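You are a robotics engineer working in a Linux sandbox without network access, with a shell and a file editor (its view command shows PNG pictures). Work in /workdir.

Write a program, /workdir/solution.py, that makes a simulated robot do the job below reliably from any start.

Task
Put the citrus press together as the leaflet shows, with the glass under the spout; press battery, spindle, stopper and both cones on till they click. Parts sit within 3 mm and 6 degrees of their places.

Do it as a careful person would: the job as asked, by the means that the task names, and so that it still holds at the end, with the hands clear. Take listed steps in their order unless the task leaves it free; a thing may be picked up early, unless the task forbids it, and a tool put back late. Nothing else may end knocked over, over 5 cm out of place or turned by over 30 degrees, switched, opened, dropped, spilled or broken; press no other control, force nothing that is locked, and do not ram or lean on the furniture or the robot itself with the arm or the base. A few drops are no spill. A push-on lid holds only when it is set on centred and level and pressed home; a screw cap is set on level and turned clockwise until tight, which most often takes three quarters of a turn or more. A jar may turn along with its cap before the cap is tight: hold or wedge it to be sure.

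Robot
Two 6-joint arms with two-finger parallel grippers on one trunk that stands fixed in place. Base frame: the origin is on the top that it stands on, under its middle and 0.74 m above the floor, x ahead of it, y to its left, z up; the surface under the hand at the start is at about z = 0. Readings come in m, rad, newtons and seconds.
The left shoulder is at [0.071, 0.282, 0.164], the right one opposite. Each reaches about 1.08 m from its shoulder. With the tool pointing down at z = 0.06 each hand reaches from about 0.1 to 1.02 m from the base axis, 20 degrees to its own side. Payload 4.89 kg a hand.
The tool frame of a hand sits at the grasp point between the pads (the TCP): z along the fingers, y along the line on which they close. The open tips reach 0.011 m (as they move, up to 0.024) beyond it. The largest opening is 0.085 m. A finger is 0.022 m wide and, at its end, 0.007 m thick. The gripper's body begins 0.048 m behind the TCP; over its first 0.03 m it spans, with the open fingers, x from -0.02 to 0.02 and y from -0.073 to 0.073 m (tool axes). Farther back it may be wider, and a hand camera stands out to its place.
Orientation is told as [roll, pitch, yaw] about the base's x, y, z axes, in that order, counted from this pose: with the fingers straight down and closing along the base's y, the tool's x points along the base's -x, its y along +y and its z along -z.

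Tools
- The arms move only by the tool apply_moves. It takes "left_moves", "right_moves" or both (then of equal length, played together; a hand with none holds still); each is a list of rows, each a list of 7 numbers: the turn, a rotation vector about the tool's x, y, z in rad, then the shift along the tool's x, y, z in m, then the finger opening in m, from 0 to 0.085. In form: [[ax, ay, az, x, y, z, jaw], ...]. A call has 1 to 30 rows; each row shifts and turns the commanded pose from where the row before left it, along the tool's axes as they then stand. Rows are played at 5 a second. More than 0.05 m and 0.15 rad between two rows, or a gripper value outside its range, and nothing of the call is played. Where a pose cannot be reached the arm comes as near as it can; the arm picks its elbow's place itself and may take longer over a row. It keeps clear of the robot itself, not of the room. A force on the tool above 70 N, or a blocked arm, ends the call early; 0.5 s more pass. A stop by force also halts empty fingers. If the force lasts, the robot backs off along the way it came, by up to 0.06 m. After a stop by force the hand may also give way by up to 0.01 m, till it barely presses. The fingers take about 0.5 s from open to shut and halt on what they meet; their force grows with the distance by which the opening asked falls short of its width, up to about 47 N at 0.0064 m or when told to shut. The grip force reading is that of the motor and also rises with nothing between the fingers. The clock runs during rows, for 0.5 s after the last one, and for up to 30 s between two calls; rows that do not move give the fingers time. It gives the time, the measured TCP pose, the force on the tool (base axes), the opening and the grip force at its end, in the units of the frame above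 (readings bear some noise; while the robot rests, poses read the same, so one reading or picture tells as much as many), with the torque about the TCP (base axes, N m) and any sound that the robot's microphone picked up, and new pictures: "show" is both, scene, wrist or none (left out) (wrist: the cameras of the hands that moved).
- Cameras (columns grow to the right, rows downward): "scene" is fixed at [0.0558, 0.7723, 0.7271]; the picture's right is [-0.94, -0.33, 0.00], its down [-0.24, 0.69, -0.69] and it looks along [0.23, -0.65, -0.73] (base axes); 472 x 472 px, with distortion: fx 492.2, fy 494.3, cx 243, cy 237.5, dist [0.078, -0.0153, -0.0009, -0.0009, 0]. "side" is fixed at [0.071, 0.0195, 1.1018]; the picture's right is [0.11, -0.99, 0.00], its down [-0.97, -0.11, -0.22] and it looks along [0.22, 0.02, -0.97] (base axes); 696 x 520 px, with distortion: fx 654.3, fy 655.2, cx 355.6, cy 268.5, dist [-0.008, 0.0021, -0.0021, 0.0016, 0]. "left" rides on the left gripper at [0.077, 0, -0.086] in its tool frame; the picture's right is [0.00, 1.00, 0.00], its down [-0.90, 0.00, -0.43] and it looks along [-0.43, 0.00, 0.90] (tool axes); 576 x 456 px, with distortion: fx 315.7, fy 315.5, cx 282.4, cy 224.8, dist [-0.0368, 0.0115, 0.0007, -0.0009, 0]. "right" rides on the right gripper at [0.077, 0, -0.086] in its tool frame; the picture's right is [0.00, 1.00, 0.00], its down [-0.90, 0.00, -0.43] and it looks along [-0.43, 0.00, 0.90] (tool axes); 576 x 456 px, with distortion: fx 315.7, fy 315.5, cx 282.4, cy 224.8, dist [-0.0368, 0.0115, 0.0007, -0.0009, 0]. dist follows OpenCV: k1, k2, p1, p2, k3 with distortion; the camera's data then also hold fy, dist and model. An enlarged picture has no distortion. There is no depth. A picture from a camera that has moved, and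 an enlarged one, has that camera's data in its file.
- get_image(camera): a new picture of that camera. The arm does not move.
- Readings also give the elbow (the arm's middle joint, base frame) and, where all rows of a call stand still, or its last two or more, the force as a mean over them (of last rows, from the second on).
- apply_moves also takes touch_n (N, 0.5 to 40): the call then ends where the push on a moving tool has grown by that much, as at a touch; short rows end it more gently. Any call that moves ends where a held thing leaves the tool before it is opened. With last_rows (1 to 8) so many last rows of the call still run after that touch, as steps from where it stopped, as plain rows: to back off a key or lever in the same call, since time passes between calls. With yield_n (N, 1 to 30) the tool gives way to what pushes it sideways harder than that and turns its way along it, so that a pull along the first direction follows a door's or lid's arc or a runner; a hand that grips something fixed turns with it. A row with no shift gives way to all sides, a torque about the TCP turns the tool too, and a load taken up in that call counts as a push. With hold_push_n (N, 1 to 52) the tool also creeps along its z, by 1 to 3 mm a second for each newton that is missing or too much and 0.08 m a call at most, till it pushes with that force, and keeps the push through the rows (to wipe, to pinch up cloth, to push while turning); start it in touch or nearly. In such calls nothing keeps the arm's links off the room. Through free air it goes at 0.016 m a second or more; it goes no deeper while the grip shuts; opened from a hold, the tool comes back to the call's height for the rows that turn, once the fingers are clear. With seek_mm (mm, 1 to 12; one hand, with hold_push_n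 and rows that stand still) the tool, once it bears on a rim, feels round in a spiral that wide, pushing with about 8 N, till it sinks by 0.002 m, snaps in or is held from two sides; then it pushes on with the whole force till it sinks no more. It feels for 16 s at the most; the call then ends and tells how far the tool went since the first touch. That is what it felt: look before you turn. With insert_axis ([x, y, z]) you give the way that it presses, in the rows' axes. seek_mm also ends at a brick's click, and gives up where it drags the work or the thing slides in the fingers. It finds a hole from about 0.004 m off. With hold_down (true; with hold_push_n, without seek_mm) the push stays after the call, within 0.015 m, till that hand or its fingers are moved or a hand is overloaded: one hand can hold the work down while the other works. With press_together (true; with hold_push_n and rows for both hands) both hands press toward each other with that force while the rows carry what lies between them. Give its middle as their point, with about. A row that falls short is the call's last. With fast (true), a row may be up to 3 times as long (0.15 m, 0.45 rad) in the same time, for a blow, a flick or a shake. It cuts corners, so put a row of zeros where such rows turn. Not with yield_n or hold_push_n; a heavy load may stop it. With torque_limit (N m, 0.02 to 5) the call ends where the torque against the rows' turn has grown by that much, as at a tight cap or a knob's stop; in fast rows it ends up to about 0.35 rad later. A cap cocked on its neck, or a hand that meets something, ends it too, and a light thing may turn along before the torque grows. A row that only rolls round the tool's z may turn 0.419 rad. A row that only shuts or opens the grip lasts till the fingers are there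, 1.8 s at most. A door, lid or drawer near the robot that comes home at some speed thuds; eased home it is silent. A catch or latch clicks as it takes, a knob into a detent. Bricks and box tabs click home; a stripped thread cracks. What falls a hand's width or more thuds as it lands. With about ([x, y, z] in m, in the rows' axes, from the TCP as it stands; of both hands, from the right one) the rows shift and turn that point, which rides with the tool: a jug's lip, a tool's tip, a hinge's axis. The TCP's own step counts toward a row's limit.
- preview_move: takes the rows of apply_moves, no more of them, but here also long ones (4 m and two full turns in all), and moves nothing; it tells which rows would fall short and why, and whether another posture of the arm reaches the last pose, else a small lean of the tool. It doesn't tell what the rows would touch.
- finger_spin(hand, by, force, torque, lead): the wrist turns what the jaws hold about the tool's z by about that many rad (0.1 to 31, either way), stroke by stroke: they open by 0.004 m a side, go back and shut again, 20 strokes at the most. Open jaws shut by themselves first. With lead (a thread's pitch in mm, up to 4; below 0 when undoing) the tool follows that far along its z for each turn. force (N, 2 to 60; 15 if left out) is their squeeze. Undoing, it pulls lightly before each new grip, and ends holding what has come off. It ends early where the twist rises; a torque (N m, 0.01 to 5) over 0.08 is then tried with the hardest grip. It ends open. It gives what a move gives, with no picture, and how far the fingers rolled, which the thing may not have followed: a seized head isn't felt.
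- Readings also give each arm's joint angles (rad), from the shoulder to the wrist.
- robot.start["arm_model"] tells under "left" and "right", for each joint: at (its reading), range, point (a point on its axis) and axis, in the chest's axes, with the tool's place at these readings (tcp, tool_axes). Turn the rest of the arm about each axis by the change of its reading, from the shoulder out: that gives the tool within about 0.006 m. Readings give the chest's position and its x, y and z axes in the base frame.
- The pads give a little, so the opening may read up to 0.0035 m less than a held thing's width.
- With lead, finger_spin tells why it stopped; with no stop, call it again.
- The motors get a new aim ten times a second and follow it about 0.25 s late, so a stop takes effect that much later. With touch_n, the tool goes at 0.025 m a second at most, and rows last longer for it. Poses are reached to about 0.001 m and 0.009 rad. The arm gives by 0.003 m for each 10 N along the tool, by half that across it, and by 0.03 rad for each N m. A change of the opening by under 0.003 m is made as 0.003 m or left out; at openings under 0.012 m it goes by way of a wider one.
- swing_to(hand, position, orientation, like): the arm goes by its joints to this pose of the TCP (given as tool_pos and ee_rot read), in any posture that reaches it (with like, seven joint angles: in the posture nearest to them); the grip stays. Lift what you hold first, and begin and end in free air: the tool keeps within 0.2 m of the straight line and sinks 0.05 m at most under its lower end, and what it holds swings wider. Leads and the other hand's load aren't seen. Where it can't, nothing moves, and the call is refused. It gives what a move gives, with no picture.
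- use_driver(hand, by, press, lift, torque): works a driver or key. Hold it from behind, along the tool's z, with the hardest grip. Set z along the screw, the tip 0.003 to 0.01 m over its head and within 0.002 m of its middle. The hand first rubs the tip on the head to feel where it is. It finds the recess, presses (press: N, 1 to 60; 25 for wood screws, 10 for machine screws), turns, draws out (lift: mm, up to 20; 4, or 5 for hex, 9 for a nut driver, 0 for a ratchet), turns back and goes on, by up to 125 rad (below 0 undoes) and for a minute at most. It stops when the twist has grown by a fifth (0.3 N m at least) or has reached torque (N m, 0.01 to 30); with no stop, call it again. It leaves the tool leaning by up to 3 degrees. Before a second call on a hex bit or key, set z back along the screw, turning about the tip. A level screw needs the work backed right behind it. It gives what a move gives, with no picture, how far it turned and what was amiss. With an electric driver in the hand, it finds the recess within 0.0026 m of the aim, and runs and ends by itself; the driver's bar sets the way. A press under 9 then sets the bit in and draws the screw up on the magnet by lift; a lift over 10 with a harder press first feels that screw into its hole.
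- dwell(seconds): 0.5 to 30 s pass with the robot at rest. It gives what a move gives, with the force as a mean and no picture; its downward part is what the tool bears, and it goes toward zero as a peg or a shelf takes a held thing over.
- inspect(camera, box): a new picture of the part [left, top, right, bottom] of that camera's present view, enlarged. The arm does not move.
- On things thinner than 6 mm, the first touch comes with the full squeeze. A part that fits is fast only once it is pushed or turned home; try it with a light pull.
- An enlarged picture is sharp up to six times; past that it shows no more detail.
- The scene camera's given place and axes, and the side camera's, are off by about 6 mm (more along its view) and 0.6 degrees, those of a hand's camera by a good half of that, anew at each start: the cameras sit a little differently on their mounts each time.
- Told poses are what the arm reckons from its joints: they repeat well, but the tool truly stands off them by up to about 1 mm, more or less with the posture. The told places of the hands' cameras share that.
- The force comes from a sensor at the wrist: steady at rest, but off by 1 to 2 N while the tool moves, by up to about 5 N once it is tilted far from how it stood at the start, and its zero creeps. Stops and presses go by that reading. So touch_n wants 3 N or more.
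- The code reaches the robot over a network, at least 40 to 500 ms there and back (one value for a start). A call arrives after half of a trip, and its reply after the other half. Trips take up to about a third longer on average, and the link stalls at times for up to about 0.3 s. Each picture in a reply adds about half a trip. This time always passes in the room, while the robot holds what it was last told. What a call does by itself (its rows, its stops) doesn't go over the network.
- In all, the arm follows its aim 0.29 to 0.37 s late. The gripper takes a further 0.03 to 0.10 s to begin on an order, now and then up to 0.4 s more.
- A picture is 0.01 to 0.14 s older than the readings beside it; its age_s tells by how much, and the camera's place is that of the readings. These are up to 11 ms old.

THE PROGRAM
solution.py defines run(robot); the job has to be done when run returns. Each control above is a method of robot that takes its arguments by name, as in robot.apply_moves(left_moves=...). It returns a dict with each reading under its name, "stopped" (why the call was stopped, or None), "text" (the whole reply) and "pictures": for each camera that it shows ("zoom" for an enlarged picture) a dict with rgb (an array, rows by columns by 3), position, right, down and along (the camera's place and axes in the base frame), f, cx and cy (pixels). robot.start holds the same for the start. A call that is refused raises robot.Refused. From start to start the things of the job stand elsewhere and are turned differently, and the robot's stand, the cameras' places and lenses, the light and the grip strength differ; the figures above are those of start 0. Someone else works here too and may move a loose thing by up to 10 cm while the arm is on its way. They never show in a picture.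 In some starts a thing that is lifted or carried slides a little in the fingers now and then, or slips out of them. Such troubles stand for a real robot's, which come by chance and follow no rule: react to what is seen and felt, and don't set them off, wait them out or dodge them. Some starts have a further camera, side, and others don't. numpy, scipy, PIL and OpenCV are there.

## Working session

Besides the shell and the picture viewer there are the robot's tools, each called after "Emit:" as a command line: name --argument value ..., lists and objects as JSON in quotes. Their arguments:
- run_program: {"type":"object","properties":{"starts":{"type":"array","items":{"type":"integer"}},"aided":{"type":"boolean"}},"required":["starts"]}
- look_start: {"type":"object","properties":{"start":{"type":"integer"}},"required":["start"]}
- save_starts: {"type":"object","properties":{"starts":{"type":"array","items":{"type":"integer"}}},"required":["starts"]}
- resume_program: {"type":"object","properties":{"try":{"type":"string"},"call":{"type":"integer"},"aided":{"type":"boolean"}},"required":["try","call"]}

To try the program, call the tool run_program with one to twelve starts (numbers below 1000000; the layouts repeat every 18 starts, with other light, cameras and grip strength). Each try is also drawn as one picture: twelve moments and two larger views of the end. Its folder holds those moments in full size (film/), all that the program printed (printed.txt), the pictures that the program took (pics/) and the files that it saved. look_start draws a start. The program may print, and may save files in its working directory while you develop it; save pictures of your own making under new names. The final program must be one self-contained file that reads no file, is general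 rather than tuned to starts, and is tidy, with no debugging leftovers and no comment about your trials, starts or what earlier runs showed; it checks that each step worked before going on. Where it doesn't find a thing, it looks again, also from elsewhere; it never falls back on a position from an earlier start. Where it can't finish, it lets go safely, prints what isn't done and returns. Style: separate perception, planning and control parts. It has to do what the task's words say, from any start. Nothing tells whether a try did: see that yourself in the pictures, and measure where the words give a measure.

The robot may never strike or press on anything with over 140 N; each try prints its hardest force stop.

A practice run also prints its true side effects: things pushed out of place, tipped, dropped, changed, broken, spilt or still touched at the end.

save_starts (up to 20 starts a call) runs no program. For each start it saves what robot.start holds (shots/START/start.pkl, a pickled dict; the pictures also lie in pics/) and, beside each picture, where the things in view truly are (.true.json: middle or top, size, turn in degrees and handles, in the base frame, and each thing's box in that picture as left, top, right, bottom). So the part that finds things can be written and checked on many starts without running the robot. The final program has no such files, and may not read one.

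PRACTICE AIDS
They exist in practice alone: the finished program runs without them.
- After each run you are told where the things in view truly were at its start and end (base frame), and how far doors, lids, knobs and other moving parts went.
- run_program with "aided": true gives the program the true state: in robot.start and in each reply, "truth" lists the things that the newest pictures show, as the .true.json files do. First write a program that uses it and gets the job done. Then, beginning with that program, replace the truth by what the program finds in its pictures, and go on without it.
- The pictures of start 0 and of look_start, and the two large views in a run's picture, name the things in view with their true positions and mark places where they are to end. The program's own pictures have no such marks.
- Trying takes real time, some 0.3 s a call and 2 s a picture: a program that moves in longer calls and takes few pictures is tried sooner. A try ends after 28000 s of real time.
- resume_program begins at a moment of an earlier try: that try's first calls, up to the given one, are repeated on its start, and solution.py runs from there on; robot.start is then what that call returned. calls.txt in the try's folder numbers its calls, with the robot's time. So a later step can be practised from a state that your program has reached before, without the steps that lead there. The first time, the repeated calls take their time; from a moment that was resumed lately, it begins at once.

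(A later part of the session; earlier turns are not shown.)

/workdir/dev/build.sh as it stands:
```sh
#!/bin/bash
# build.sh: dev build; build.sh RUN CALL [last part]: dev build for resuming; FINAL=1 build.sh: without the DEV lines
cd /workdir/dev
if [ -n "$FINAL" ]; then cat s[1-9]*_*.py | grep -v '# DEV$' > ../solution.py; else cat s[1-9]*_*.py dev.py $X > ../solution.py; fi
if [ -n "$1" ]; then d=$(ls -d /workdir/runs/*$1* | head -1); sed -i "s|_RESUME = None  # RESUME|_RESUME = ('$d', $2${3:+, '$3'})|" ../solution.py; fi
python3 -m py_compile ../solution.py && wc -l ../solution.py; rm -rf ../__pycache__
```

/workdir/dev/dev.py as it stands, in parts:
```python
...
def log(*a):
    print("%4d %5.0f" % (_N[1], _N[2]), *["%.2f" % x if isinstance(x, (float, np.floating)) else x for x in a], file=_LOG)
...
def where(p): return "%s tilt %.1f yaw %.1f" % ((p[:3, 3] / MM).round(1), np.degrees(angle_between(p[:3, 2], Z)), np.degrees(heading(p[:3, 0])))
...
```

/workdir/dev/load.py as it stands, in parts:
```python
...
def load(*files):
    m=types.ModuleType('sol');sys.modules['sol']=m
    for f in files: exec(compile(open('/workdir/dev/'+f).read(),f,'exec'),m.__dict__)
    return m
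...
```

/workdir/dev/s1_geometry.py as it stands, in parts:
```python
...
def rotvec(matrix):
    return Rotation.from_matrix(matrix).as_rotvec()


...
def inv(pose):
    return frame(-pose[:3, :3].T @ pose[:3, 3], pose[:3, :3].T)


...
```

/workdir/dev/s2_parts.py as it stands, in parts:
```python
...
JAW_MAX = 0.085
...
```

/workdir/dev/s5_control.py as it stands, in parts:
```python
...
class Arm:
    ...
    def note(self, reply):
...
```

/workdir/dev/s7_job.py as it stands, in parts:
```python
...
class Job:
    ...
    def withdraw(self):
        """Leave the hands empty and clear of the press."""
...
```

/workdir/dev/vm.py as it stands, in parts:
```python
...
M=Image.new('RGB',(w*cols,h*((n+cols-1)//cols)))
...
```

```bash
cd /workdir/runs/027_start65 && cut -c1-135 log.txt; grep "left the tool" trace.txt | cut -c1-120
```

```text
 129     0 ===== battery
 129     0 ===== drip dish
 129     0 ===== glass
 129     0 @
 135   309 close look 0.57 [ 494.5 -464.1   26.9] tilt 88.5 yaw -0.4 d[0.1 0.2 0.4] r[ 0.   0.1 -0.1]
 135   309 plan right 3.0 w55 open 70 tilt 9/9 rest [ 314.2 -450.    34. ] tilt 88.5 yaw 90.0
 138   327 pre-grasp 0.52 d[-0.2  0.  -0.2] r[0. 0. 0.]
 142   334 @
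 145   337 in hand 0.55 139 d[-0.   0.3  0.6] r[ 0.  -0.1 -0.1]
 147   341 down at [ 0.35 -0.67 -0.25] force [0.1 0.6 1. ]
 149   344 @
 155   366 close look 0.47 [ 314.4 -447.2   33.5] tilt 88.5 yaw -11.6 d[-0.1  3.4 -0.4] r[ 0.  -0.2 -0.1]
 155   366 plan right 2.4 w55 open 70 tilt 48/40 seat
 158   381 pre-grasp 0.45 d[ 0.3  0.2 -0.1] r[-0.   0.   0.2]
 162   388 @
 165   394 in hand 0.47 179 d[0.6 0.3 0.2] r[-0.1  0.6  0.1]
 165   394 base 0.48 203 d[ 0.3 -0.9  0.3] r[ 0.   0.  -0.1]
 168   398 in hand 0.45 180 d[-0.1  0.2 -0.1] r[-0.1  0.1  0.1]
 168   398 base 0.52 324 d[-1.   1.1  0.4] r[ 0.   0.  -0.5]
 170   402 touch at [ 0.52  0.48 -0.36] force [0.1 2.7 0. ]
 172   405 @
 178   414 base 0.57 225 d[ 0.7 -0.4 -0.2] r[0.  0.  0.6]
 178   414 seated 0.61 [100.9  -2.2  15. ] tilt 0.1 yaw 0.0
 178   414 SETBACK it sits askew
 178   414 @
 185   438 close look 0.72 [224.3 -43.4  15.7] tilt 0.0 yaw 157.6 d[ 0.1 -0.1 -0.1] r[0.1 0.  0. ]
 185   438 plan left 0.6 w55 open 70 tilt 0/0 seat
 188   449 pre-grasp 0.59 d[ 0.5 -0.6 -0.1] r[-0. -0. -0.]
 192   456 @
 195   458 in hand 0.55 171 d[0.5 0.  6.3] r[ 0.1  0.  -0. ]
 195   458 base 0.53 129 d[ 0.2 -0.5 -0.2] r[0.  0.  0.1]
 197   460 SETBACK it has slid in the fingers
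 197   460 @
 197   460 new plan left 0.3 w55 open 70 tilt 0/0 seat
 200   463 in hand 0.52 171 d[-0.1 -0.   0. ] r[ 0.  -0.1 -0. ]
 200   463 base 0.54 135 d[ 0.3 -0.1  0.1] r[ 0.  0. -0.]
 203   467 in hand 0.51 171 d[-0.2 -0.   0.1] r[-0.1 -0.1 -0. ]
 203   467 base 0.55 235 d[-0.3  0.3  0.1] r[0. 0. 0.]
 205   471 touch at [-0.07 -0.15 -0.89] force [ 0.8 -0.8  0.6]
 207   473 @
 213   482 base 0.62 201 d[-0.   0.3 -0.2] r[ 0.   0.  -0.1]
 213   482 seated 0.59 [100.    0.2  15.1] tilt 0.2 yaw -0.0
 213   482 ===== spindle
 213   482 @
 219   499 close look 0.74 [269.4 230.8  20.1] tilt 96.0 yaw -172.2 d[-0.3 -0.   0.8] r[0.1 0.  0. ]
 219   499 plan left 6.5 w10 open 25 tilt 46/50 seat
 222   508 pre-grasp 0.71 d[ 0.8  0.2 -0.2] r[-0.   0.   0.1]
 226   514 @
 227   518 SETBACK stopped in row 14 (left hand): the held thing left the tool; the commanded pose is now the measured one
 227   518 @
 236   533 search 0.61 [398.2  13.7   6.4] tilt 81.8 yaw 106.4
 236   533 @
 243   556 close look 0.72 [398.3  13.9   6.5] tilt 81.8 yaw 106.3 d[0.2 0.1 0.1] r[-0.  -0.   0.2]
 243   556 plan right 5.8 w10 open 25 tilt 12/70 seat
 246   564 pre-grasp 0.74 d[-0.1 -0.4  0. ] r[-0.  -0.  -0.2]
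 250   572 @
 253   577 in hand 0.67 34 d[1.2 0.2 2.1] r[0. 3. 0.]
 253   577 base 0.63 10 d[ 0.3 -0.5 -0.5] r[ 0.  0. -0.]
 256   581 in hand 0.68 33 d[ 0.  -0.1 -0. ] r[ 0.  -0.2  0.1]
 256   581 base 0.80 23 d[-0.5  0.2  0.1] r[ 0.   0.  -0.1]
 258   585 touch at [ 0.44 -0.35  2.42] force [1.8 2.4 0.5]
 259   586 press 15 at [0.54 0.05 2.22] force [1.  2.3 1.6] False
 260   589 press 25 at [ 0.64  0.25 -7.88] force [ 1.6  2.6 24.1] False
 262   593 @
 268   602 base 0.74 301 d[-0.1  0.   0.4] r[ 0.   0.  -0.1]
 268   602 seated 0.71 [-0.6 -0.  89.3] tilt 0.2 yaw 0.0
 272   615 fingertips 32 at [ 1.22  0.49 -6.49] [-4.3 -1.4 28.6] True
 274   620 real time 549.99
227 left 25 {} jaw 0.0 open 0.0 grip 40 pos [401.2  92.5 159.4] err [ 65.34 178.68 -58.18] F [3.1 0.2 0.1] {'stopped': '
```

```bash
cd /workdir/dev && cat > drop.py <<'E'

# practice only: let each part go once at a random place of its way
_dropped = set(); _R = np.random.default_rng(int(_time.time() * 1000) % 100000); _play = Arm.play; _follow = Arm.follow
def follow(self, postures, goal):
    if not self.load or self.load.part.name in _dropped: return _follow(self, postures, goal)
    _dropped.add(self.load.part.name); got = []
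    self.play = lambda poses: got.extend(poses); _follow(self, postures, goal); del self.play
    k = int(_R.integers(0, len(got))); rows = []; jaw = min(self.opening + 0.012, JAW_MAX)
    for j, pose in enumerate((got + got[-1:] * 2)[:k + 3][:30]):
        step = inv(self.aim) @ pose; self.aim = pose
        rows.append([*rotvec(step[:3, :3]).tolist(), *step[:3, 3].tolist(), float(self.jaw if j < min(k, 27) else jaw)])
    self.note(self.robot.apply_moves(**{f"{self.hand}_moves": rows})); self.aim = self.pose; self.jaw = jaw
    log("DROP", k, len(got), where(got[k] @ self.load.in_tool)); self.load = None
    return "dropped"
Arm.follow = follow
_assemble = Job.assemble
def assemble(self, part):
    if not _assemble(self, part):
        log("FAILED", part.name); print("FAILED", part.name)
        if self.rig.loaded: self.withdraw()
        return part.name not in ("collector", "spindle")
    return True
Job.assemble = assemble
MOST_SETBACKS = 5
E
X=drop.py ./build.sh
```

```text
2335 ../solution.py
```

Emit:
run_program --starts '[66,67,68,69]' --aided true

```text
start 66: the program ran to its end; ended at 1585 s after 751 calls; force stops 0; side effects: none; picture: runs/028_start66/film.png
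truly, at the start (base frame, m): citrus press base middle [0.322, 0.004, 0.053], turned 15.0 degrees; drip dish middle [0.243, -0.271, 0.015], turned -90.0 degrees; juice glass middle [0.442, -0.341, 0.044], turned 95.0 degrees; seal ring middle [0.207, 0.288, 0.01], turned 104.0 degrees; juice collector middle [0.38, 0.254, 0.025], turned 179.0 degrees; pulp sieve middle [0.37, 0.423, 0.022], turned -59.0 degrees; dust cover middle [0.396, -0.193, 0.039], turned -87.0 degrees; battery middle [0.343, -0.361, 0.018], turned -139.0 degrees; drive spindle middle [0.213, 0.184, 0.014], turned -163.0 degrees; spout stopper middle [0.225, 0.13, 0.012], turned 13.0 degrees; small cone middle [0.262, -0.188, 0.027], turned -87.0 degrees; large cone middle [0.365, -0.296, 0.032], turned -87.0 degrees; citrus press leaflet middle [0.611, 0.116, 0.133], turned -94.0 degrees; citrus press parts board middle [0.339, -0.282, 0.004], turned -87.0 degrees; citrus press parts board middle [0.339, 0.31, 0.011], turned -91.0 degrees
truly, at the end (base frame, m): citrus press base middle [0.322, 0.004, 0.053], turned 15.0 degrees; drip dish middle [0.397, 0.026, 0.019], turned 97.0 degrees; juice glass middle [0.399, 0.026, 0.051], turned 56.0 degrees; seal ring middle [0.303, -0.001, 0.105], turned 68.0 degrees; juice collector middle [0.318, 0.003, 0.117], turned 15.0 degrees; pulp sieve middle [0.302, -0.001, 0.134], turned -118.0 degrees; dust cover middle [0.301, -0.001, 0.168], turned -5.0 degrees; battery middle [0.229, -0.021, 0.047], turned -164.0 degrees; drive spindle middle [0.302, -0.001, 0.119], turned 134.0 degrees; spout stopper middle [0.379, 0.02, 0.115], turned -73.0 degrees; small cone middle [0.302, -0.001, 0.145], turned -100.0 degrees; large cone middle [0.302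, -0.001, 0.153], turned -151.0 degrees
battery: dropped
drip dish: dropped
glass: dropped
glass: the fingers don't get to it
glass: the fingers don't get to it
spindle: dropped
spindle: it isn't to be seen
seal ring: dropped
collector: dropped
stopper: dropped
sieve: dropped
small cone: dropped
large cone: dropped
large cone: the fingers don't get to it
dust cover: dropped
The press is put together.

start 67: the program ran to its end; ended at 1233 s after 548 calls; force stops 0; side effects: none; picture: runs/028_start67/film.png
truly, at the start (base frame, m): citrus press base middle [0.239, -0.085, 0.053], turned -107.0 degrees; drip dish middle [0.299, -0.488, 0.015], turned -111.0 degrees; juice glass middle [0.392, -0.419, 0.044], turned 168.0 degrees; seal ring middle [0.161, 0.253, 0.011], turned 6.0 degrees; juice collector middle [0.335, 0.161, 0.025], turned -179.0 degrees; pulp sieve middle [0.318, 0.32, 0.022], turned -16.0 degrees; dust cover middle [0.339, -0.297, 0.039], turned -90.0 degrees; battery middle [0.191, -0.463, 0.018], turned -148.0 degrees; drive spindle middle [0.22, 0.174, 0.016], turned 169.0 degrees; spout stopper middle [0.128, 0.298, 0.012], turned 102.0 degrees; small cone middle [0.225, -0.305, 0.027], turned 105.0 degrees; large cone middle [0.301, -0.398, 0.032], turned -90.0 degrees; citrus press leaflet middle [0.571, -0.106, 0.133], turned -88.0 degrees
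truly, at the end (base frame, m): citrus press base middle [0.239, -0.085, 0.053], turned -107.0 degrees; drip dish middle [0.216, -0.16, 0.019], turned 104.0 degrees; juice glass middle [0.216, -0.16, 0.051], turned -98.0 degrees; seal ring middle [0.245, -0.065, 0.105], turned -54.0 degrees; juice collector middle [0.231, 0.194, 0.054], turned 133.0 degrees; pulp sieve middle [0.318, 0.32, 0.022], turned -16.0 degrees; dust cover middle [0.339, -0.297, 0.039], turned -90.0 degrees; battery middle [0.267, 0.008, 0.047], turned 73.0 degrees; drive spindle middle [0.245, -0.065, 0.119], turned -64.0 degrees; spout stopper middle [0.128, 0.298, 0.012], turned 102.0 degrees; small cone middle [0.225, -0.305, 0.027], turned 105.0 degrees; large cone middle [0.3, -0.395, 0.032], turned -90.0 degrees
battery: dropped
drip dish: dropped
glass: dropped
spindle: dropped
seal ring: dropped
collector: dropped
collector: it isn't to be seen
collector: it isn't to be seen
collector: it isn't to be seen
collector: there is no way to take it
collector: there is no way to take it
FAILED collector
Not put on: collector, stopper, sieve, small cone, large cone, dust cover

start 68: the program ran to its end; ended at 1163 s after 488 calls; force stops 0; side effects: none; picture: runs/028_start68/film.png
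truly, at the start (base frame, m): citrus press base middle [0.327, -0.117, 0.053], turned -178.0 degrees; drip dish middle [0.217, -0.404, 0.015], turned 89.0 degrees; juice glass middle [0.295, -0.479, 0.044], turned 83.0 degrees; seal ring middle [0.219, 0.238, 0.013], turned 27.0 degrees; juice collector middle [0.38, 0.129, 0.025], turned -178.0 degrees; pulp sieve middle [0.378, 0.297, 0.022], turned -88.0 degrees; dust cover middle [0.402, -0.291, 0.039], turned -90.0 degrees; battery middle [0.295, -0.289, 0.018], turned 58.0 degrees; drive spindle middle [0.223, 0.115, 0.016], turned -77.0 degrees; spout stopper middle [0.42, 0.029, 0.012], turned -83.0 degrees; small cone middle [0.209, -0.272, 0.025], turned -63.0 degrees; large cone middle [0.365, -0.392, 0.032], turned -90.0 degrees; citrus press leaflet middle [0.613, -0.004, 0.133], turned -91.0 degrees; citrus press parts board middle [0.336, 0.211, 0.011], turned -88.0 degrees; citrus press parts board middle [0.34, -0.377, 0.004], turned -90.0 degrees
truly, at the end (base frame, m): citrus press base middle [0.327, -0.117, 0.053], turned -178.0 degrees; drip dish middle [0.249, -0.119, 0.019], turned -80.0 degrees; juice glass middle [0.249, -0.119, 0.051], turned 110.0 degrees; seal ring middle [0.349, -0.117, 0.105], turned 92.0 degrees; juice collector middle [0.345, 0.165, 0.025], turned 112.0 degrees; pulp sieve middle [0.378, 0.291, 0.022], turned -93.0 degrees; dust cover middle [0.402, -0.291, 0.039], turned -90.0 degrees; battery middle [0.424, -0.114, 0.047], turned -178.0 degrees; drive spindle middle [0.348, -0.116, 0.119], turned -55.0 degrees; spout stopper middle [0.45, 0.053, 0.012], turned -19.0 degrees; small cone middle [0.209, -0.272, 0.025], turned -63.0 degrees; large cone middle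 [0.383, -0.407, 0.032], turned -97.0 degrees
battery: dropped
drip dish: dropped
glass: dropped
spindle: dropped
seal ring: dropped
seal ring: it has slid in the fingers
seal ring: there is no way on with this grasp
collector: dropped
collector: it doesn't go in
collector: it doesn't go in
collector: it doesn't go in
collector: it doesn't go in
collector: the arm fell short
FAILED collector
Not put on: collector, stopper, sieve, small cone, large cone, dust cover

start 69: the program ran to its end; ended at 1798 s after 885 calls; force stops 0; side effects: none; picture: runs/028_start69/film.png
truly, at the start (base frame, m): citrus press base middle [0.309, -0.087, 0.053], turned 94.0 degrees; drip dish middle [0.218, -0.386, 0.015], turned -59.0 degrees; juice glass middle [0.435, -0.485, 0.044], turned 142.0 degrees; seal ring middle [0.212, 0.157, 0.012], turned -112.0 degrees; juice collector middle [0.382, 0.152, 0.025], turned 180.0 degrees; pulp sieve middle [0.344, 0.289, 0.022], turned 92.0 degrees; dust cover middle [0.392, -0.295, 0.039], turned -87.0 degrees; battery middle [0.326, -0.486, 0.018], turned -99.0 degrees; drive spindle middle [0.307, 0.042, 0.008], turned -73.0 degrees; spout stopper middle [0.428, 0.308, 0.02], turned -17.0 degrees; small cone middle [0.214, -0.289, 0.027], turned 66.0 degrees; large cone middle [0.361, -0.398, 0.032], turned -87.0 degrees; citrus press leaflet middle [0.603, -0.041, 0.133], turned -87.0 degrees; citrus press parts board middle [0.34, 0.207, 0.011], turned -90.0 degrees; citrus press parts board middle [0.335, -0.385, 0.004], turned -87.0 degrees
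truly, at the end (base frame, m): citrus press base middle [0.308, -0.087, 0.053], turned 94.0 degrees; drip dish middle [0.301, -0.009, 0.019], turned 32.0 degrees; juice glass middle [0.299, -0.01, 0.051], turned -99.0 degrees; seal ring middle [0.311, -0.108, 0.105], turned -144.0 degrees; juice collector middle [0.326, -0.102, 0.121], turned 19.0 degrees; pulp sieve middle [0.312, -0.108, 0.137], turned -6.0 degrees; dust cover middle [0.311, -0.109, 0.171], turned -55.0 degrees; battery middle [0.316, -0.184, 0.047], turned -86.0 degrees; drive spindle middle [0.31, -0.108, 0.119], turned -8.0 degrees; spout stopper middle [0.304, -0.001, 0.031], turned 8.0 degrees; small cone middle [0.31, -0.109, 0.146], turned -65.0 degrees; large cone middle [0.31, -0.109, 0.154], turned 15.0 degrees
battery: dropped
drip dish: dropped
glass: dropped
spindle: dropped
seal ring: dropped
collector: dropped
collector: it sits askew
stopper: dropped
stopper: it isn't in its seat
stopper: it isn't to be seen
stopper: there is no way to take it
stopper: there is no way to take it
stopper: there is no way to take it
FAILED stopper
sieve: dropped
small cone: dropped
small cone: the fingers don't get to it
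small cone: the fingers don't get to it
large cone: dropped
dust cover: dropped
dust cover: it sits askew
dust cover: it sits askew
dust cover: it sits askew
dust cover: it sits askew
dust cover: it sits askew
FAILED dust cover
Not put on: stopper, dust cover
```

```bash
cd /workdir/runs && for s in 67 68 69; do echo "== $s"; sed -n '/===== collector/,/===== stopper/p' 028_start$s/log.txt | grep -v "@" | grep -vE "pads|small cone|large cone|sieve|dust cover|stopper " | cut -c1-120 | head -42; done
```

```text
== 67
 369   752 ===== collector
 376   770 close look 0.80 [351.9 161.3   8.7] tilt 0.0 yaw -178.7 d[0.2 0.3 0.2] r[-0.   0.  -0.1]
 376   770 plan right 0.7 w3 open 20 tilt 0/0 seat
 379   775 pre-grasp 0.82 d[-0.2 -0.2 -0.1] r[ 0. -0.  0.]
 384   782 DROP 8 9 [244.7 -65.  164.8] tilt 0.3 yaw -107.1
 384   782 SETBACK dropped
 393   798 search 0.19 [229.9 -88.6  54.9] tilt 180.0 yaw -86.0
 393   798 SETBACK it isn't to be seen
 431   878 base 0.58 [245.1 -65.    0.3] tilt 0.0 yaw -107.2
 431   878 collector 0.11 [102.7 397.3   9.7] tilt 5.9 yaw 123.5
 441   925 search 0.21 [243.8 -72.1  88.1] tilt 17.2 yaw -107.0
 441   925 SETBACK it isn't to be seen
 479  1008 base 0.59 [245.  -64.9   0.6] tilt 0.0 yaw -107.0
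 479  1008 collector 0.11 [238.1 179.8  45.9] tilt 21.5 yaw -142.0
 488  1052 search 0.23 [250.7 -67.1  89.6] tilt 11.7 yaw -107.3
 488  1052 SETBACK it isn't to be seen
 526  1134 base 0.57 [245.2 -64.9   0. ] tilt 0.0 yaw -107.0
 526  1134 collector 0.08 [235.2 185.4  27.6] tilt 14.3 yaw -100.6
 535  1177 search 0.34 [251.5 -88.3  41.3] tilt 11.4 yaw 88.9
 541  1214 close look 0.36 [250.8 -75.7  35.2] tilt 0.0 yaw 92.2 d[-0.7 12.6 -6.1] r[10.4  4.7  2.9]
 541  1214 SETBACK there is no way to take it
 547  1227 close look 0.41 [250.6 -74.4  34.1] tilt 0.0 yaw 95.4 d[-0.2  1.3 -1.1] r[-0.   0.   3.2]
 547  1227 SETBACK there is no way to take it
 547  1227 FAILED collector
 548  1233 real time 1179.15
== 68
 379   890 ===== collector
 386   909 close look 0.88 [396.4 129.8   8.8] tilt 0.0 yaw -178.5 d[-0.6  0.4  0.2] r[0. 0. 0.]
 386   909 plan right 0.6 w3 open 20 tilt 0/0 seat
 389   914 pre-grasp 0.83 d[0.3 0.1 0.2] r[ 0.  -0.  -0.1]
 394   922 DROP 6 7 [ 348.6 -116.8  166.2] tilt 0.2 yaw -178.1
 394   922 SETBACK dropped
 403   940 search 0.82 [375.9  -0.3   7.2] tilt 6.6 yaw 103.5
 409   951 close look 0.73 [375.7  -0.3   7.1] tilt 6.5 yaw 115.7 d[-0.2 -0.  -0.1] r[ 0.3  1.5 12.1]
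 409   951 plan right 0.7 w3 open 20 tilt 7/0 seat
 412   956 pre-grasp 0.68 d[ 0.1  0.4 -0.1] r[-0.   0.   0.1]
 419   969 in hand 0.55 151 d[0.3 0.3 0.7] r[-0.  -0.   0.5]
 419   969 base 0.57 154 d[ 0.   0.8 -0.4] r[ 0.   0.  -0.1]
 422   974 in hand 0.55 150 d[0.1 0.  0. ] r[0.1 0.2 0.2]
 422   974 base 0.57 266 d[-0.1 -0.2  0.1] r[0. 0. 0.]
 424   978 touch at [-0.01  0.6   5.83] force [0.7 1.3 1.4]
 425   995 seek at [-1.41  1.6   5.23] False
 427   998 SETBACK it doesn't go in
 427   998 new plan right 1.8 w3 open 20 tilt 7/0 seat
 430  1001 in hand 0.52 150 d[ 0.3 -0.  -0.1] r[-0.   1.2  0.5]
 430  1001 base 0.58 149 d[-0.2  0.  -0. ] r[ 0.  0. -0.]
 433  1006 in hand 0.54 151 d[ 0.2  0.1 -0.2] r[ 0.   0.2 -0.2]
 433  1006 base 0.58 258 d[0.  0.  0.1] r[0.  0.  0.1]
 435  1010 touch at [ 0.08 -0.6   5.82] force [0.1 1.1 0.8]
 436  1027 seek at [-1.92  2.9   4.92] False
 438  1030 SETBACK it doesn't go in
 438  1030 new plan right 1.0 w3 open 20 tilt 7/1 rest [350. 150.   8.] tilt 0.0 yaw 90.0
 441  1036 in hand 0.61 147 d[ 0.7  0.1 -0.5] r[-0.2  2.   0.4]
 443  1041 down at [0.27 0.33 0.65] force [-0.2  0.7  1.6]
 452  1061 close look 0.75 [350.  150.2   8.8] tilt 0.0 yaw 90.3 d[-0.  -0.2  0.3] r[-0.2 -0.1  0.5]
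 452  1061 plan left 0.6 w3 open 20 tilt 0/0 seat
 455  1069 pre-grasp 0.71 d[ 0.2  0.1 -0.1] r[-0.  -0.  -0.4]
 462  1082 in hand 0.59 168 d[-0.8  0.4  0.6] r[-0.1 -0.  -1.2]
 462  1082 base 0.59 150 d[ 0.4 -0.3 -0.2] r[0. 0. 0.]
 465  1087 in hand 0.60 165 d[ 0.   0.1 -0.1] r[-0.1  0.   1.2]
 465  1087 base 0.58 268 d[ 0.  -0.1 -0. ] r[ 0.   0.  -0.1]
 467  1091 touch at [ 0.25 -0.15  6.24] force [0.7 0.1 1.5]
 468  1108 seek at [-2.35  3.35  5.74] False
 470  1111 SETBACK it doesn't go in
 470  1111 new plan left 1.9 w3 open 20 tilt 0/0 seat
 473  1114 in hand 0.58 166 d[ 0.2 -0.1 -0.2] r[ 0.1  0.6 -0.5]
 473  1114 base 0.58 153 d[-0.1 -0.  -0.1] r[0.  0.  0.1]
 476  1119 in hand 0.59 165 d[ 0.   0.1 -0.1] r[-0.1  0.   0.7]
== 69
 313   664 ===== collector
 319   675 close look 0.73 [397.  151.1   8.8] tilt 0.0 yaw -179.9 d[-0.4 -0.9  0.9] r[ 0.  -0.   0.2]
 319   675 plan right 0.6 w3 open 20 tilt 0/0 seat
 322   680 pre-grasp 0.76 d[0.3 0.2 0.3] r[ 0.   0.  -0.1]
 327   687 DROP 5 11 [364.    0.5 166. ] tilt 0.1 yaw 132.3
 327   687 SETBACK dropped
 337   709 search 0.71 [393.7 -15.5   7.8] tilt 7.6 yaw -136.2
 344   724 close look 0.76 [395.6 -15.2   7.2] tilt 7.2 yaw -140.7 d[ 1.9  0.4 -0.6] r[-0.5 -0.6 -4.5]
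 344   724 plan left 0.9 w3 open 20 tilt 12/8 seat
 348   736 pre-grasp 0.78 d[-0.2  0.4  0.2] r[ 0.  -0.   0.2]
 355   748 in hand 0.66 147 d[-0.9 -0.5  0.8] r[ 0.3 -0.4 -0.3]
 355   748 base 0.53 145 d[ 1.6 -0.3 -0. ] r[ 0.   0.  -0.1]
 358   753 in hand 0.70 147 d[-0.   0.1 -0. ] r[-0.2  0.1  0. ]
 358   753 base 0.52 272 d[-0.   0.2  0.1] r[ 0.   0.  -0.1]
 360   756 touch at [-0.24 -0.54  4.25] force [-0.7 -0.5  0.2]
 361   765 seek at [ 0.96 -3.04 -0.25] False
 369   777 base 0.46 260 d[-0.   0.1 -0.3] r[0.  0.  0.1]
 369   777 seated 0.66 [ -0.1  -1.  103.2] tilt 3.1 yaw -1.0
 369   777 SETBACK it sits askew
 376   792 close look 0.69 [ 309.8 -108.8  103.8] tilt 2.9 yaw 91.4 d[-1.4 -0.2  0.6] r[ 0.1  0.2 -1.9]
 376   792 plan right 0.6 w3 open 20 tilt 3/0 seat
 379   799 pre-grasp 0.55 d[ 0.5 -0.3 -0.3] r[ 0.  -0.   0.4]
 386   808 in hand 0.49 166 d[-0.2  0.4  0.7] r[-0.  -0.1  0.1]
 386   808 base 0.49 160 d[-1.1 -0.1  0. ] r[0.  0.  0.4]
 389   813 in hand 0.52 161 d[ 0.   0.1 -0. ] r[-0.1  0.   1. ]
 389   813 base 0.46 261 d[-0.  -0.2 -0. ] r[0. 0. 0.]
 391   816 touch at [-0.21 -0.03  3.28] force [-0.2  0.  -1. ]
 392   834 seek at [-2.61  1.07  0.68] False
 400   845 base 0.47 249 d[-0.1  0.6  0.4] r[ 0.  0. -0.]
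 400   845 seated 0.71 [ -0.1   0.9 102.7] tilt 2.8 yaw -2.3
 400   845 ===== stopper
```

```bash
cd /workdir/dev && cat vm.py; ls ../runs/028_start67 | grep -E "collector" | head -8;  ls ../runs/028_start68 | grep -E "collector" | head -12; ls ../runs/028_start69 | grep -E "collector|stopper"; sed -n '/===== stopper/,$p' ../runs/028_start69/log.txt | grep -v "@" | grep -E "=====|SETBACK|seated|DROP|search|touch|press|seek|collector" | cut -c1-120 | head -40
```

```text
# vm.py RUN first last | RUN n n n ... : montage of debug pictures
import sys,glob,os
from PIL import Image,ImageDraw
import numpy as np
d=glob.glob(f'/workdir/runs/*{sys.argv[1]}*')[-1];fs=sorted(glob.glob(d+'/v*.jpg'));sel=[]
for a in sys.argv[2:]:
    if a[0].isdigit():
        lo,hi=(a.split('-')*2)[:2];sel+=[f for f in fs if int(lo)<=int(os.path.basename(f)[1:4])<=int(hi)]
    else: sel+=[f for f in fs if a in os.path.basename(f)]
n=len(sel);cols=min(n,2) if n<=4 else 3 if n<=9 else 4 if n<=16 else 5;w=576 if cols<3 else 1500//cols;h=w*456//576
M=Image.new('RGB',(w*cols,h*((n+cols-1)//cols)))
for k,f in enumerate(sel):
    a=np.asarray(Image.open(f))/255.;im=Image.fromarray((255*a**0.8).astype(np.uint8));im.thumbnail((w,h));ImageDraw.Draw(im).text((3,3),os.path.basename(f)[:-4],fill=(255,255,0));M.paste(im,(k%cols*w,k//cols*h))
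M.save('/tmp/m.png')
v075_376_collector_look.jpg
v076_376_collector_look.jpg
v077_379_collector_pre.jpg
v078_393_collector_search.jpg
v079_393_collector_search.jpg
v080_393_collector_search.jpg
v081_441_collector_search.jpg
v082_441_collector_search.jpg
v075_386_collector_look.jpg
v076_386_collector_look.jpg
v077_389_collector_pre.jpg
v078_403_collector_search.jpg
v079_403_collector_search.jpg
v080_403_collector_search.jpg
v081_409_collector_look.jpg
v082_409_collector_look.jpg
v083_412_collector_pre.jpg
v084_419_collector_hover.jpg
v085_422_collector_hover.jpg
v086_430_collector_hover.jpg
v063_319_collector_look.jpg
v064_319_collector_look.jpg
v065_322_collector_pre.jpg
v066_337_collector_search.jpg
v067_337_collector_search.jpg
v068_337_collector_search.jpg
v069_344_collector_look.jpg
v070_344_collector_look.jpg
v071_348_collector_pre.jpg
v072_355_collector_hover.jpg
v073_358_collector_hover.jpg
v074_369_collector_seated.jpg
v075_369_collector_seated.jpg
v076_376_collector_look.jpg
v077_376_collector_look.jpg
v078_379_collector_pre.jpg
v079_386_collector_hover.jpg
v080_389_collector_hover.jpg
v081_400_collector_seated.jpg
v082_400_collector_seated.jpg
v083_407_stopper_look.jpg
v084_407_stopper_look.jpg
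v085_410_stopper_pre.jpg
v086_424_stopper_search.jpg
v087_424_stopper_search.jpg
v088_424_stopper_search.jpg
v089_431_stopper_look.jpg
v090_431_stopper_look.jpg
v091_434_stopper_pre.jpg
v092_441_stopper_hover.jpg
v093_444_stopper_hover.jpg
v094_455_stopper_seated.jpg
v095_455_stopper_seated.jpg
v096_464_stopper_search.jpg
v097_464_stopper_search.jpg
v098_464_stopper_search.jpg
v099_508_stopper_look.jpg
v100_508_stopper_look.jpg
v101_515_stopper_look.jpg
v102_515_stopper_look.jpg
v103_521_stopper_look.jpg
v104_521_stopper_look.jpg
 400   845 ===== stopper
 415   878 DROP 4 8 [379.9  97.8 139.4] tilt 0.2 yaw -25.0
 415   878 SETBACK dropped
 424   896 search 0.78 [401.8 140.4   8.2] tilt 0.0 yaw -0.0
 441   929 collector 0.58 195 d[0.5 0.  0.4] r[ 0.  -0.   0.3]
 444   934 collector 0.60 330 d[0.4 0.4 0.4] r[ 0.  -0.   0.2]
 446   938 touch at [ 0.57  0.22 -7.75] force [0.2 0.  0.7]
 455   951 seated 0.00 [ 80.4  -2.5 103.1] tilt 0.0 yaw -0.0
 455   951 SETBACK it isn't in its seat
 464   966 search 0.26 [ 306.3 -101.3  104.4] tilt 26.4 yaw -90.6
 464   966 SETBACK it isn't to be seen
 508  1072 SETBACK there is no way to take it
 515  1116 SETBACK there is no way to take it
 521  1151 SETBACK there is no way to take it
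 521  1151 ===== sieve
 535  1188 DROP 4 9 [381.8  64.7 152.6] tilt 0.2 yaw -32.6
 535  1188 SETBACK dropped
 545  1210 search 0.63 [387.8 121.3   7.6] tilt 0.0 yaw -0.0
 562  1243 collector 0.54 79 d[-0.  -0.1  0.1] r[-0.   0.  -0.2]
 565  1247 collector 0.51 120 d[ 0.1 -0.1  0.1] r[-0.  -0.  -0.2]
 567  1251 touch at [ 0.18 -0.15  0.89] force [ 1.8 -0.8  1.1]
 577  1267 seated 0.59 [  1.1  -1.  122.2] tilt 2.7 yaw 0.0
 577  1267 ===== small cone
 592  1299 DROP 9 23 [ 269.3 -212.6  190.6] tilt 7.5 yaw 81.7
 592  1299 SETBACK dropped
 601  1317 search 0.72 [ 239.3 -213.    -0.1] tilt 0.0 yaw -0.0
 613  1342 SETBACK the fingers don't get to it
 624  1360 SETBACK the fingers don't get to it
 646  1406 touch at [-0.17  0.43  1.01] force [-0.5 -0.5  1.4]
 647  1407 press 15 at [0.33 0.33 0.51] force [-0.5 -0.2  2.4] False
 648  1410 press 25 at [-0.17  0.13 -0.09] force [-0.3 -0.7  2. ] False
 649  1412 press 36 at [ 0.63 -0.57 -4.69] force [-2.3  4.2 32.4] False
 657  1424 seated 0.66 [ -0.5   0.  126.9] tilt 0.4 yaw -0.0
 664  1443 ===== large cone
 678  1474 DROP 2 11 [ 373.  -318.1  112.9] tilt 0.1 yaw 24.1
 678  1474 SETBACK dropped
 688  1495 search 0.62 [ 371.3 -365.     7.8] tilt 0.0 yaw 0.0
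 709  1531 touch at [ 0.58 -0.42  1.44] force [0.1 0.6 1.5]
 710  1532 press 15 at [ 0.58 -0.02  0.54] force [ 0.3  0.2 -0.1] True
 712  1535 ===== dust cover
```

```bash
cd /workdir/dev && ./r vm.py 028_start69 69 71 72 74 81 92 && cp /tmp/m.png /tmp/m1.png && ./r vm.py 028_start68 78 81 82 83 84 85
```

```text
(no output)
```

View /tmp/m1.png

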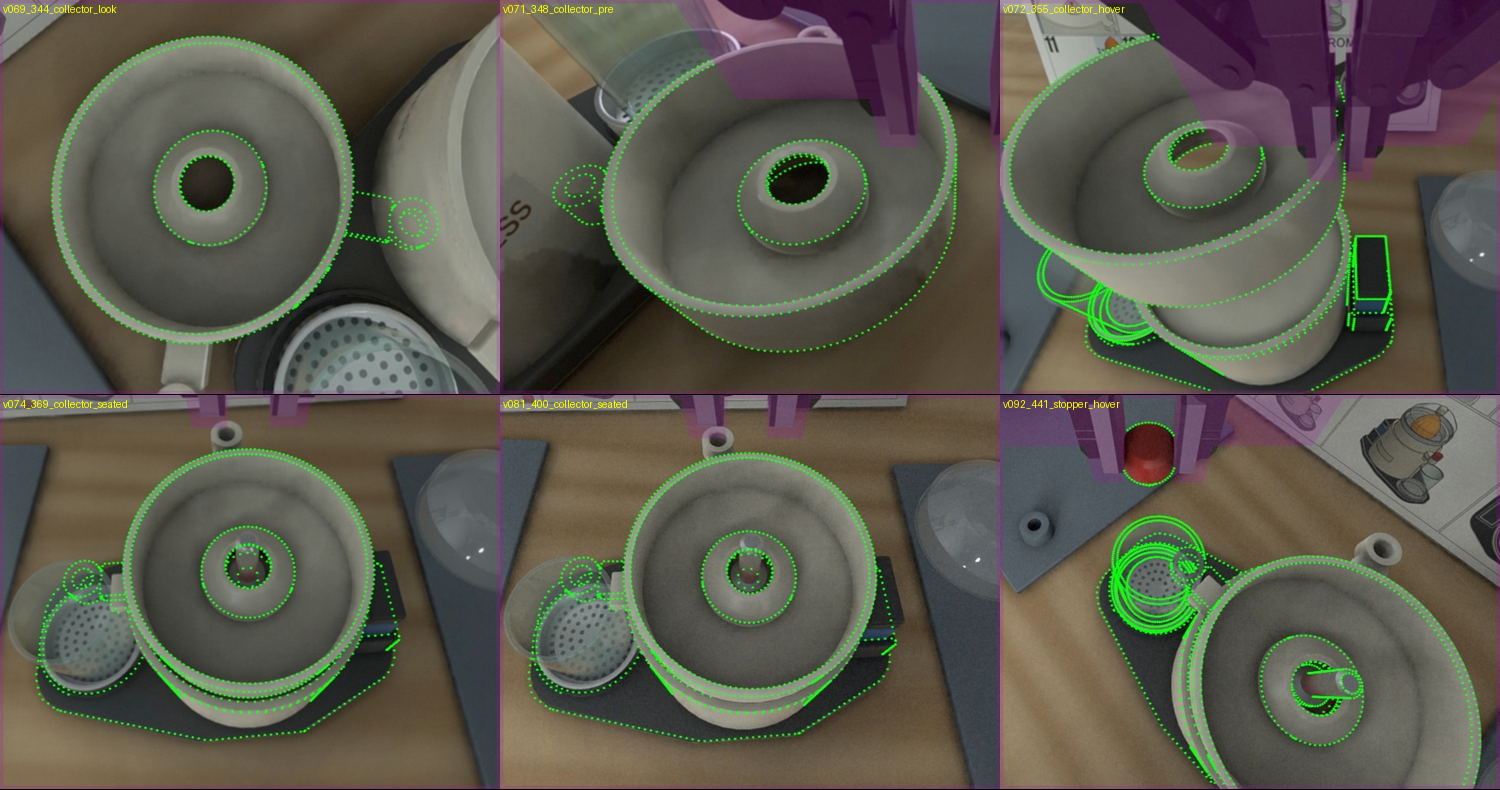

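```bash
cd /workdir/runs && for s in 66 69; do grep -v "@" 028_start$s/log.txt | grep -B4 "don't get to" | cut -c1-125; for n in $(grep "don't get to" 028_start$s/log.txt | awk '{print $1-1}'); do grep "^$n " 028_start$s/trace.txt | cut -c1-160; done; done; grep -v "@" 028_start66/log.txt | sed -n '/===== spindle/,/===== seal/p' | grep -E "DROP|search|spindle|close" | cut -c1-120
```

```text
 189   373 search 0.37 [439.7  14.1  37.4] tilt 98.8 yaw 179.9
 195   403 close look 0.49 [440.   13.8  37.6] tilt 98.7 yaw 179.8 d[ 0.3 -0.3  0.3] r[ 0.1 -0.1  0.3]
 195   403 plan right 2.6 w55 open 70 tilt 19/9 rest [ 254.2 -370.    34. ] tilt 88.5 yaw 90.0
 198   427 pre-grasp 0.48 d[-0.5  0.3 -0.1] r[ 0.  -0.  -0.2]
 200   430 SETBACK the fingers don't get to it
 207   464 close look 0.52 [438.8  13.8  37.8] tilt 99.0 yaw 179.8 d[-1.2  0.   0.1] r[-0.   0.3 -0. ]
 207   464 plan left 2.7 w55 open 70 tilt 19/9 rest [ 254.2 -370.    34. ] tilt 88.5 yaw 90.0
 210   490 pre-grasp 0.55 d[ 0.1  0.3 -0.2] r[ 0.   0.  -0.3]
 212   493 SETBACK the fingers don't get to it
--
 661  1420 search 0.58 [ 314.4 -112.    -0.6] tilt 0.0 yaw -0.1
 667  1437 close look 0.72 [ 314.3 -112.6    3.5] tilt 8.7 yaw 0.1 d[-0.2 -0.6  4.1] r[-8.4 -2.5  0. ]
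 667  1437 plan right 0.8 w57 open 72 tilt 1/8 seat
 670  1443 pre-grasp 0.77 d[-0.4  0.5 -0. ] r[-0. -0. -0.]
 672  1445 SETBACK the fingers don't get to it
199 right 10 {'touch_n': 6.0} jaw 70.0 open 70.4 grip 0 pos [515.1  14.3  73.4] err [13.15  0.12 35.72] F [-0.7  0.6  0.8] {'stopped': 'stopped in row 4 (right 
211 left 9 {'touch_n': 6.0} jaw 70.0 open 70.4 grip 0 pos [510.1  14.4  64.7] err [ 8.8   0.23 27.4 ] F [-0.6 -1.7 -0.5] {'stopped': 'stopped in row 6 (left han
671 right 10 {'touch_n': 6.0} jaw 72.0 open 71.9 grip 0 pos [ 313.9 -111.    64.3] err [ 0.39 -0.08 40.26] F [0.6 0.1 1.5] {'stopped': 'stopped in row 3 (right 
 601  1317 search 0.72 [ 239.3 -213.    -0.1] tilt 0.0 yaw -0.0
 608  1334 close look 0.71 [ 238.7 -212.2    0.5] tilt 0.0 yaw -0.0 d[-0.6  0.8  0.5] r[ 0.  0. -0.]
 608  1334 plan right 1.2 w42 open 57 tilt 8/8 seat
 611  1339 pre-grasp 0.73 d[-0.4 -0.6 -0.1] r[ 0. -0. -0.]
 613  1342 SETBACK the fingers don't get to it
 619  1352 close look 0.74 [ 238.1 -212.9    0.9] tilt 0.0 yaw -0.0 d[-0.5 -0.7  0.5] r[-0. -0. -0.]
 619  1352 plan right 2.0 w42 open 57 tilt 8/8 seat
 622  1357 pre-grasp 0.72 d[ 0.2  0.1 -0.1] r[-0.  0.  0.]
 624  1360 SETBACK the fingers don't get to it
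612 right 10 {'touch_n': 6.0} jaw 57.0 open 57.1 grip 0 pos [ 241.1 -204.2   70.1] err [ 2.06  6.29 43.86] F [ 0.1 -0.5  1.6] {'stopped': 'stopped in row 3 (rig
623 right 9 {'touch_n': 6.0} jaw 57.0 open 57.1 grip 0 pos [ 245.2 -207.4   71.2] err [ 4.6   3.88 42.05] F [ 0.6 -0.5  2.3] {'stopped': 'stopped in row 3 (righ
 265   656 ===== spindle
 271   682 close look 0.63 [238.7 169.6  24. ] tilt 108.9 yaw -30.8 d[ 0.7 -1.5  3.7] r[-2.5 -2.8  1.4]
 279   706 DROP 10 19 [ 476.4 -235.2  212.9] tilt 103.4 yaw -71.8
 288   723 search 0.00 [0. 0. 0.] tilt 0.0 yaw 0.0
 326   784 spindle 0.32 [ 518.5 -154.9    9.2] tilt 96.0 yaw -105.6
 332   823 close look 0.63 [ 520.3 -156.8   11.5] tilt 96.0 yaw -102.6 d[ 1.8 -1.9  2.2] r[-0.2 -0.7 -4. ]
 354   891 close look 0.68 [ 345.4 -500.3   10.7] tilt 96.0 yaw -84.4 d[-4.   1.2 -0.7] r[ 0.  -0.3 -1.7]
```

```bash
cd /workdir/runs && for x in 66:199 66:671 69:612 69:623; do s=${x%:*}; n=${x#*:}; grep -B3 -A1 "^$n " 028_start$s/trace.txt | cut -c1-250; echo; done; cd ../dev; ./r vm.py 028_start69 611_small 622_small && cp /tmp/m.png /tmp/m1.png; ./r vm.py 028_start66 198_glass 670_large; python3 -c "
from PIL import Image
a=Image.open('/tmp/m1.png');b=Image.open('/tmp/m.png');M=Image.new('RGB',(a.width,a.height*2));M.paste(a,(0,0));M.paste(b,(0,a.height));M.save('/tmp/m.png')"
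```

```text
194 right 2 {} jaw 85.0 open 85.1 grip 0 pos [461.   25.2 156. ] err [-0.02 -0.7   0.64] F [-0.2  1.7  0.7] {'truth': [{'name': 'citrus press base', 'centre': [0.322, 0.004, 0.053], 'size': [0.234, 0.132, 0.106], 'yaw': 15.0, 'tilt': 0, 'foot_top_z':
196 right 8 {} jaw 70.0 open 70.4 grip 0 pos [517.   14.6  80.6] err [0.17 0.38 0.22] F [-0.9  1.4  2.5] {'truth': [{'name': 'citrus press base', 'centre': [0.322, 0.004, 0.053], 'size': [0.234, 0.132, 0.106], 'yaw': 15.0, 'tilt': 0, 'foot_top_z': [0
197 right 2 {} jaw 70.0 open 70.4 grip 0 pos [516.8  14.7  80.3] err [-0.03  0.48 -0.08] F [-1.   1.3  2.2] {'truth': [{'name': 'citrus press base', 'centre': [0.322, 0.004, 0.053], 'size': [0.234, 0.132, 0.106], 'yaw': 15.0, 'tilt': 0, 'foot_top_z':
199 right 10 {'touch_n': 6.0} jaw 70.0 open 70.4 grip 0 pos [515.1  14.3  73.4] err [13.15  0.12 35.72] F [-0.7  0.6  0.8] {'stopped': 'stopped in row 4 (right hand): touch', 'truth': [{'name': 'citrus press base', 'centre': [0.322, 0.004, 0.053], 's
200 right 1 {} jaw 70.0 open 70.4 grip 0 pos [515.8  14.3  80.1] err [-0.55  0.09 -0.21] F [0.3 1.4 0.1] {'truth': [{'name': 'citrus press base', 'centre': [0.322, 0.004, 0.053], 'size': [0.234, 0.132, 0.106], 'yaw': 15.0, 'tilt': 0, 'foot_top_z': [0

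666 right 2 {} jaw 85.0 open 84.7 grip 0 pos [ 346.8 -139.2  136.8] err [-0.34  0.2  -0.15] F [ 1.9 -0.6  0.3] {'truth': [{'name': 'citrus press base', 'centre': [0.322, 0.004, 0.053], 'size': [0.234, 0.132, 0.106], 'yaw': 15.0, 'tilt': 0, 'foot_top_
668 right 7 {} jaw 72.0 open 71.9 grip 0 pos [ 313.6 -110.7   69.3] err [-0.15  0.17  0.24] F [ 0.8 -0.3  1.1] {'truth': [{'name': 'citrus press base', 'centre': [0.322, 0.004, 0.053], 'size': [0.234, 0.132, 0.106], 'yaw': 15.0, 'tilt': 0, 'foot_top_
669 right 2 {} jaw 72.0 open 71.9 grip 0 pos [ 313.5 -110.6   69.2] err [-0.25  0.27  0.14] F [ 0.8 -0.4  1.2] {'truth': [{'name': 'citrus press base', 'centre': [0.322, 0.004, 0.053], 'size': [0.234, 0.132, 0.106], 'yaw': 15.0, 'tilt': 0, 'foot_top_
671 right 10 {'touch_n': 6.0} jaw 72.0 open 71.9 grip 0 pos [ 313.9 -111.    64.3] err [ 0.39 -0.08 40.26] F [0.6 0.1 1.5] {'stopped': 'stopped in row 3 (right hand): touch', 'truth': [{'name': 'citrus press base', 'centre': [0.322, 0.004, 0.053], 's
672 right 1 {} jaw 72.0 open 71.9 grip 0 pos [ 313.2 -110.5   69.4] err [-0.16 -0.11  0.36] F [ 0.3 -0.6  1.1] {'truth': [{'name': 'citrus press base', 'centre': [0.322, 0.004, 0.053], 'size': [0.234, 0.132, 0.106], 'yaw': 15.0, 'tilt': 0, 'foot_top_

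607 right 2 {} jaw 85.0 open 85.1 grip 0 pos [ 270.7 -239.1  129.9] err [ 0.34 -0.06 -0.15] F [-0.6  1.3  0.6] {'truth': [{'name': 'citrus press base', 'centre': [0.308, -0.087, 0.053], 'size': [0.234, 0.132, 0.106], 'yaw': 94.0, 'tilt': 0, 'foot_top
609 right 11 {} jaw 57.0 open 57.1 grip 0 pos [ 241.3 -204.4   71.4] err [ 0.03 -0.46  0.54] F [ 0.9 -0.2  2.4] {'truth': [{'name': 'citrus press base', 'centre': [0.308, -0.087, 0.053], 'size': [0.234, 0.132, 0.106], 'yaw': 94.0, 'tilt': 0, 'foot_to
610 right 2 {} jaw 57.0 open 57.1 grip 0 pos [ 241.2 -204.5   71.4] err [-0.07 -0.56  0.54] F [0.9 0.5 2.4] {'truth': [{'name': 'citrus press base', 'centre': [0.308, -0.087, 0.053], 'size': [0.234, 0.132, 0.106], 'yaw': 94.0, 'tilt': 0, 'foot_top_z'
612 right 10 {'touch_n': 6.0} jaw 57.0 open 57.1 grip 0 pos [ 241.1 -204.2   70.1] err [ 2.06  6.29 43.86] F [ 0.1 -0.5  1.6] {'stopped': 'stopped in row 3 (right hand): touch', 'truth': [{'name': 'citrus press base', 'centre': [0.308, -0.087, 0.053]
613 right 1 {} jaw 57.0 open 57.1 grip 0 pos [ 240.8 -204.6   71.5] err [-0.11 -0.08  0.7 ] F [ 0.3 -0.6  1.9] {'truth': [{'name': 'citrus press base', 'centre': [0.308, -0.087, 0.053], 'size': [0.234, 0.132, 0.106], 'yaw': 94.0, 'tilt': 0, 'foot_top

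618 right 2 {} jaw 85.0 open 85.1 grip 0 pos [ 208.2 -186.5  131.1] err [ 0.62 -0.42  0.52] F [ 2.1  0.  -0.3] {'truth': [{'name': 'citrus press base', 'centre': [0.308, -0.087, 0.053], 'size': [0.234, 0.132, 0.106], 'yaw': 94.0, 'tilt': 0, 'foot_top
620 right 11 {} jaw 57.0 open 57.1 grip 0 pos [ 245.1 -207.9   73. ] err [-0.58  0.09 -0.81] F [-0.2  0.4  0.6] {'truth': [{'name': 'citrus press base', 'centre': [0.308, -0.087, 0.053], 'size': [0.234, 0.132, 0.106], 'yaw': 94.0, 'tilt': 0, 'foot_to
621 right 2 {} jaw 57.0 open 57.1 grip 0 pos [ 245.3 -208.    73.2] err [-0.38 -0.01 -0.61] F [0.  0.4 0.1] {'truth': [{'name': 'citrus press base', 'centre': [0.308, -0.087, 0.053], 'size': [0.234, 0.132, 0.106], 'yaw': 94.0, 'tilt': 0, 'foot_top_z'
623 right 9 {'touch_n': 6.0} jaw 57.0 open 57.1 grip 0 pos [ 245.2 -207.4   71.2] err [ 4.6   3.88 42.05] F [ 0.6 -0.5  2.3] {'stopped': 'stopped in row 3 (right hand): touch', 'truth': [{'name': 'citrus press base', 'centre': [0.308, -0.087, 0.053],
624 right 1 {} jaw 57.0 open 57.1 grip 0 pos [ 245.6 -208.4   72.8] err [-0.26 -0.51 -0.91] F [-0.9 -0.6  1.6] {'truth': [{'name': 'citrus press base', 'centre': [0.308, -0.087, 0.053], 'size': [0.234, 0.132, 0.106], 'yaw': 94.0, 'tilt': 0, 'foot_top
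Traceback (most recent call last):
  File "/workdir/dev/vm.py", line 8, in <module>
    lo,hi=(a.split('-')*2)[:2];sel+=[f for f in fs if int(lo)<=int(os.path.basename(f)[1:4])<=int(hi)]
                                                      ~~~^^^^
ValueError: invalid literal for int() with base 10: '611_small'
Traceback (most recent call last):
  File "/workdir/dev/vm.py", line 8, in <module>
    lo,hi=(a.split('-')*2)[:2];sel+=[f for f in fs if int(lo)<=int(os.path.basename(f)[1:4])<=int(hi)]
                                                      ~~~^^^^
ValueError: invalid literal for int() with base 10: '198_glass'
```

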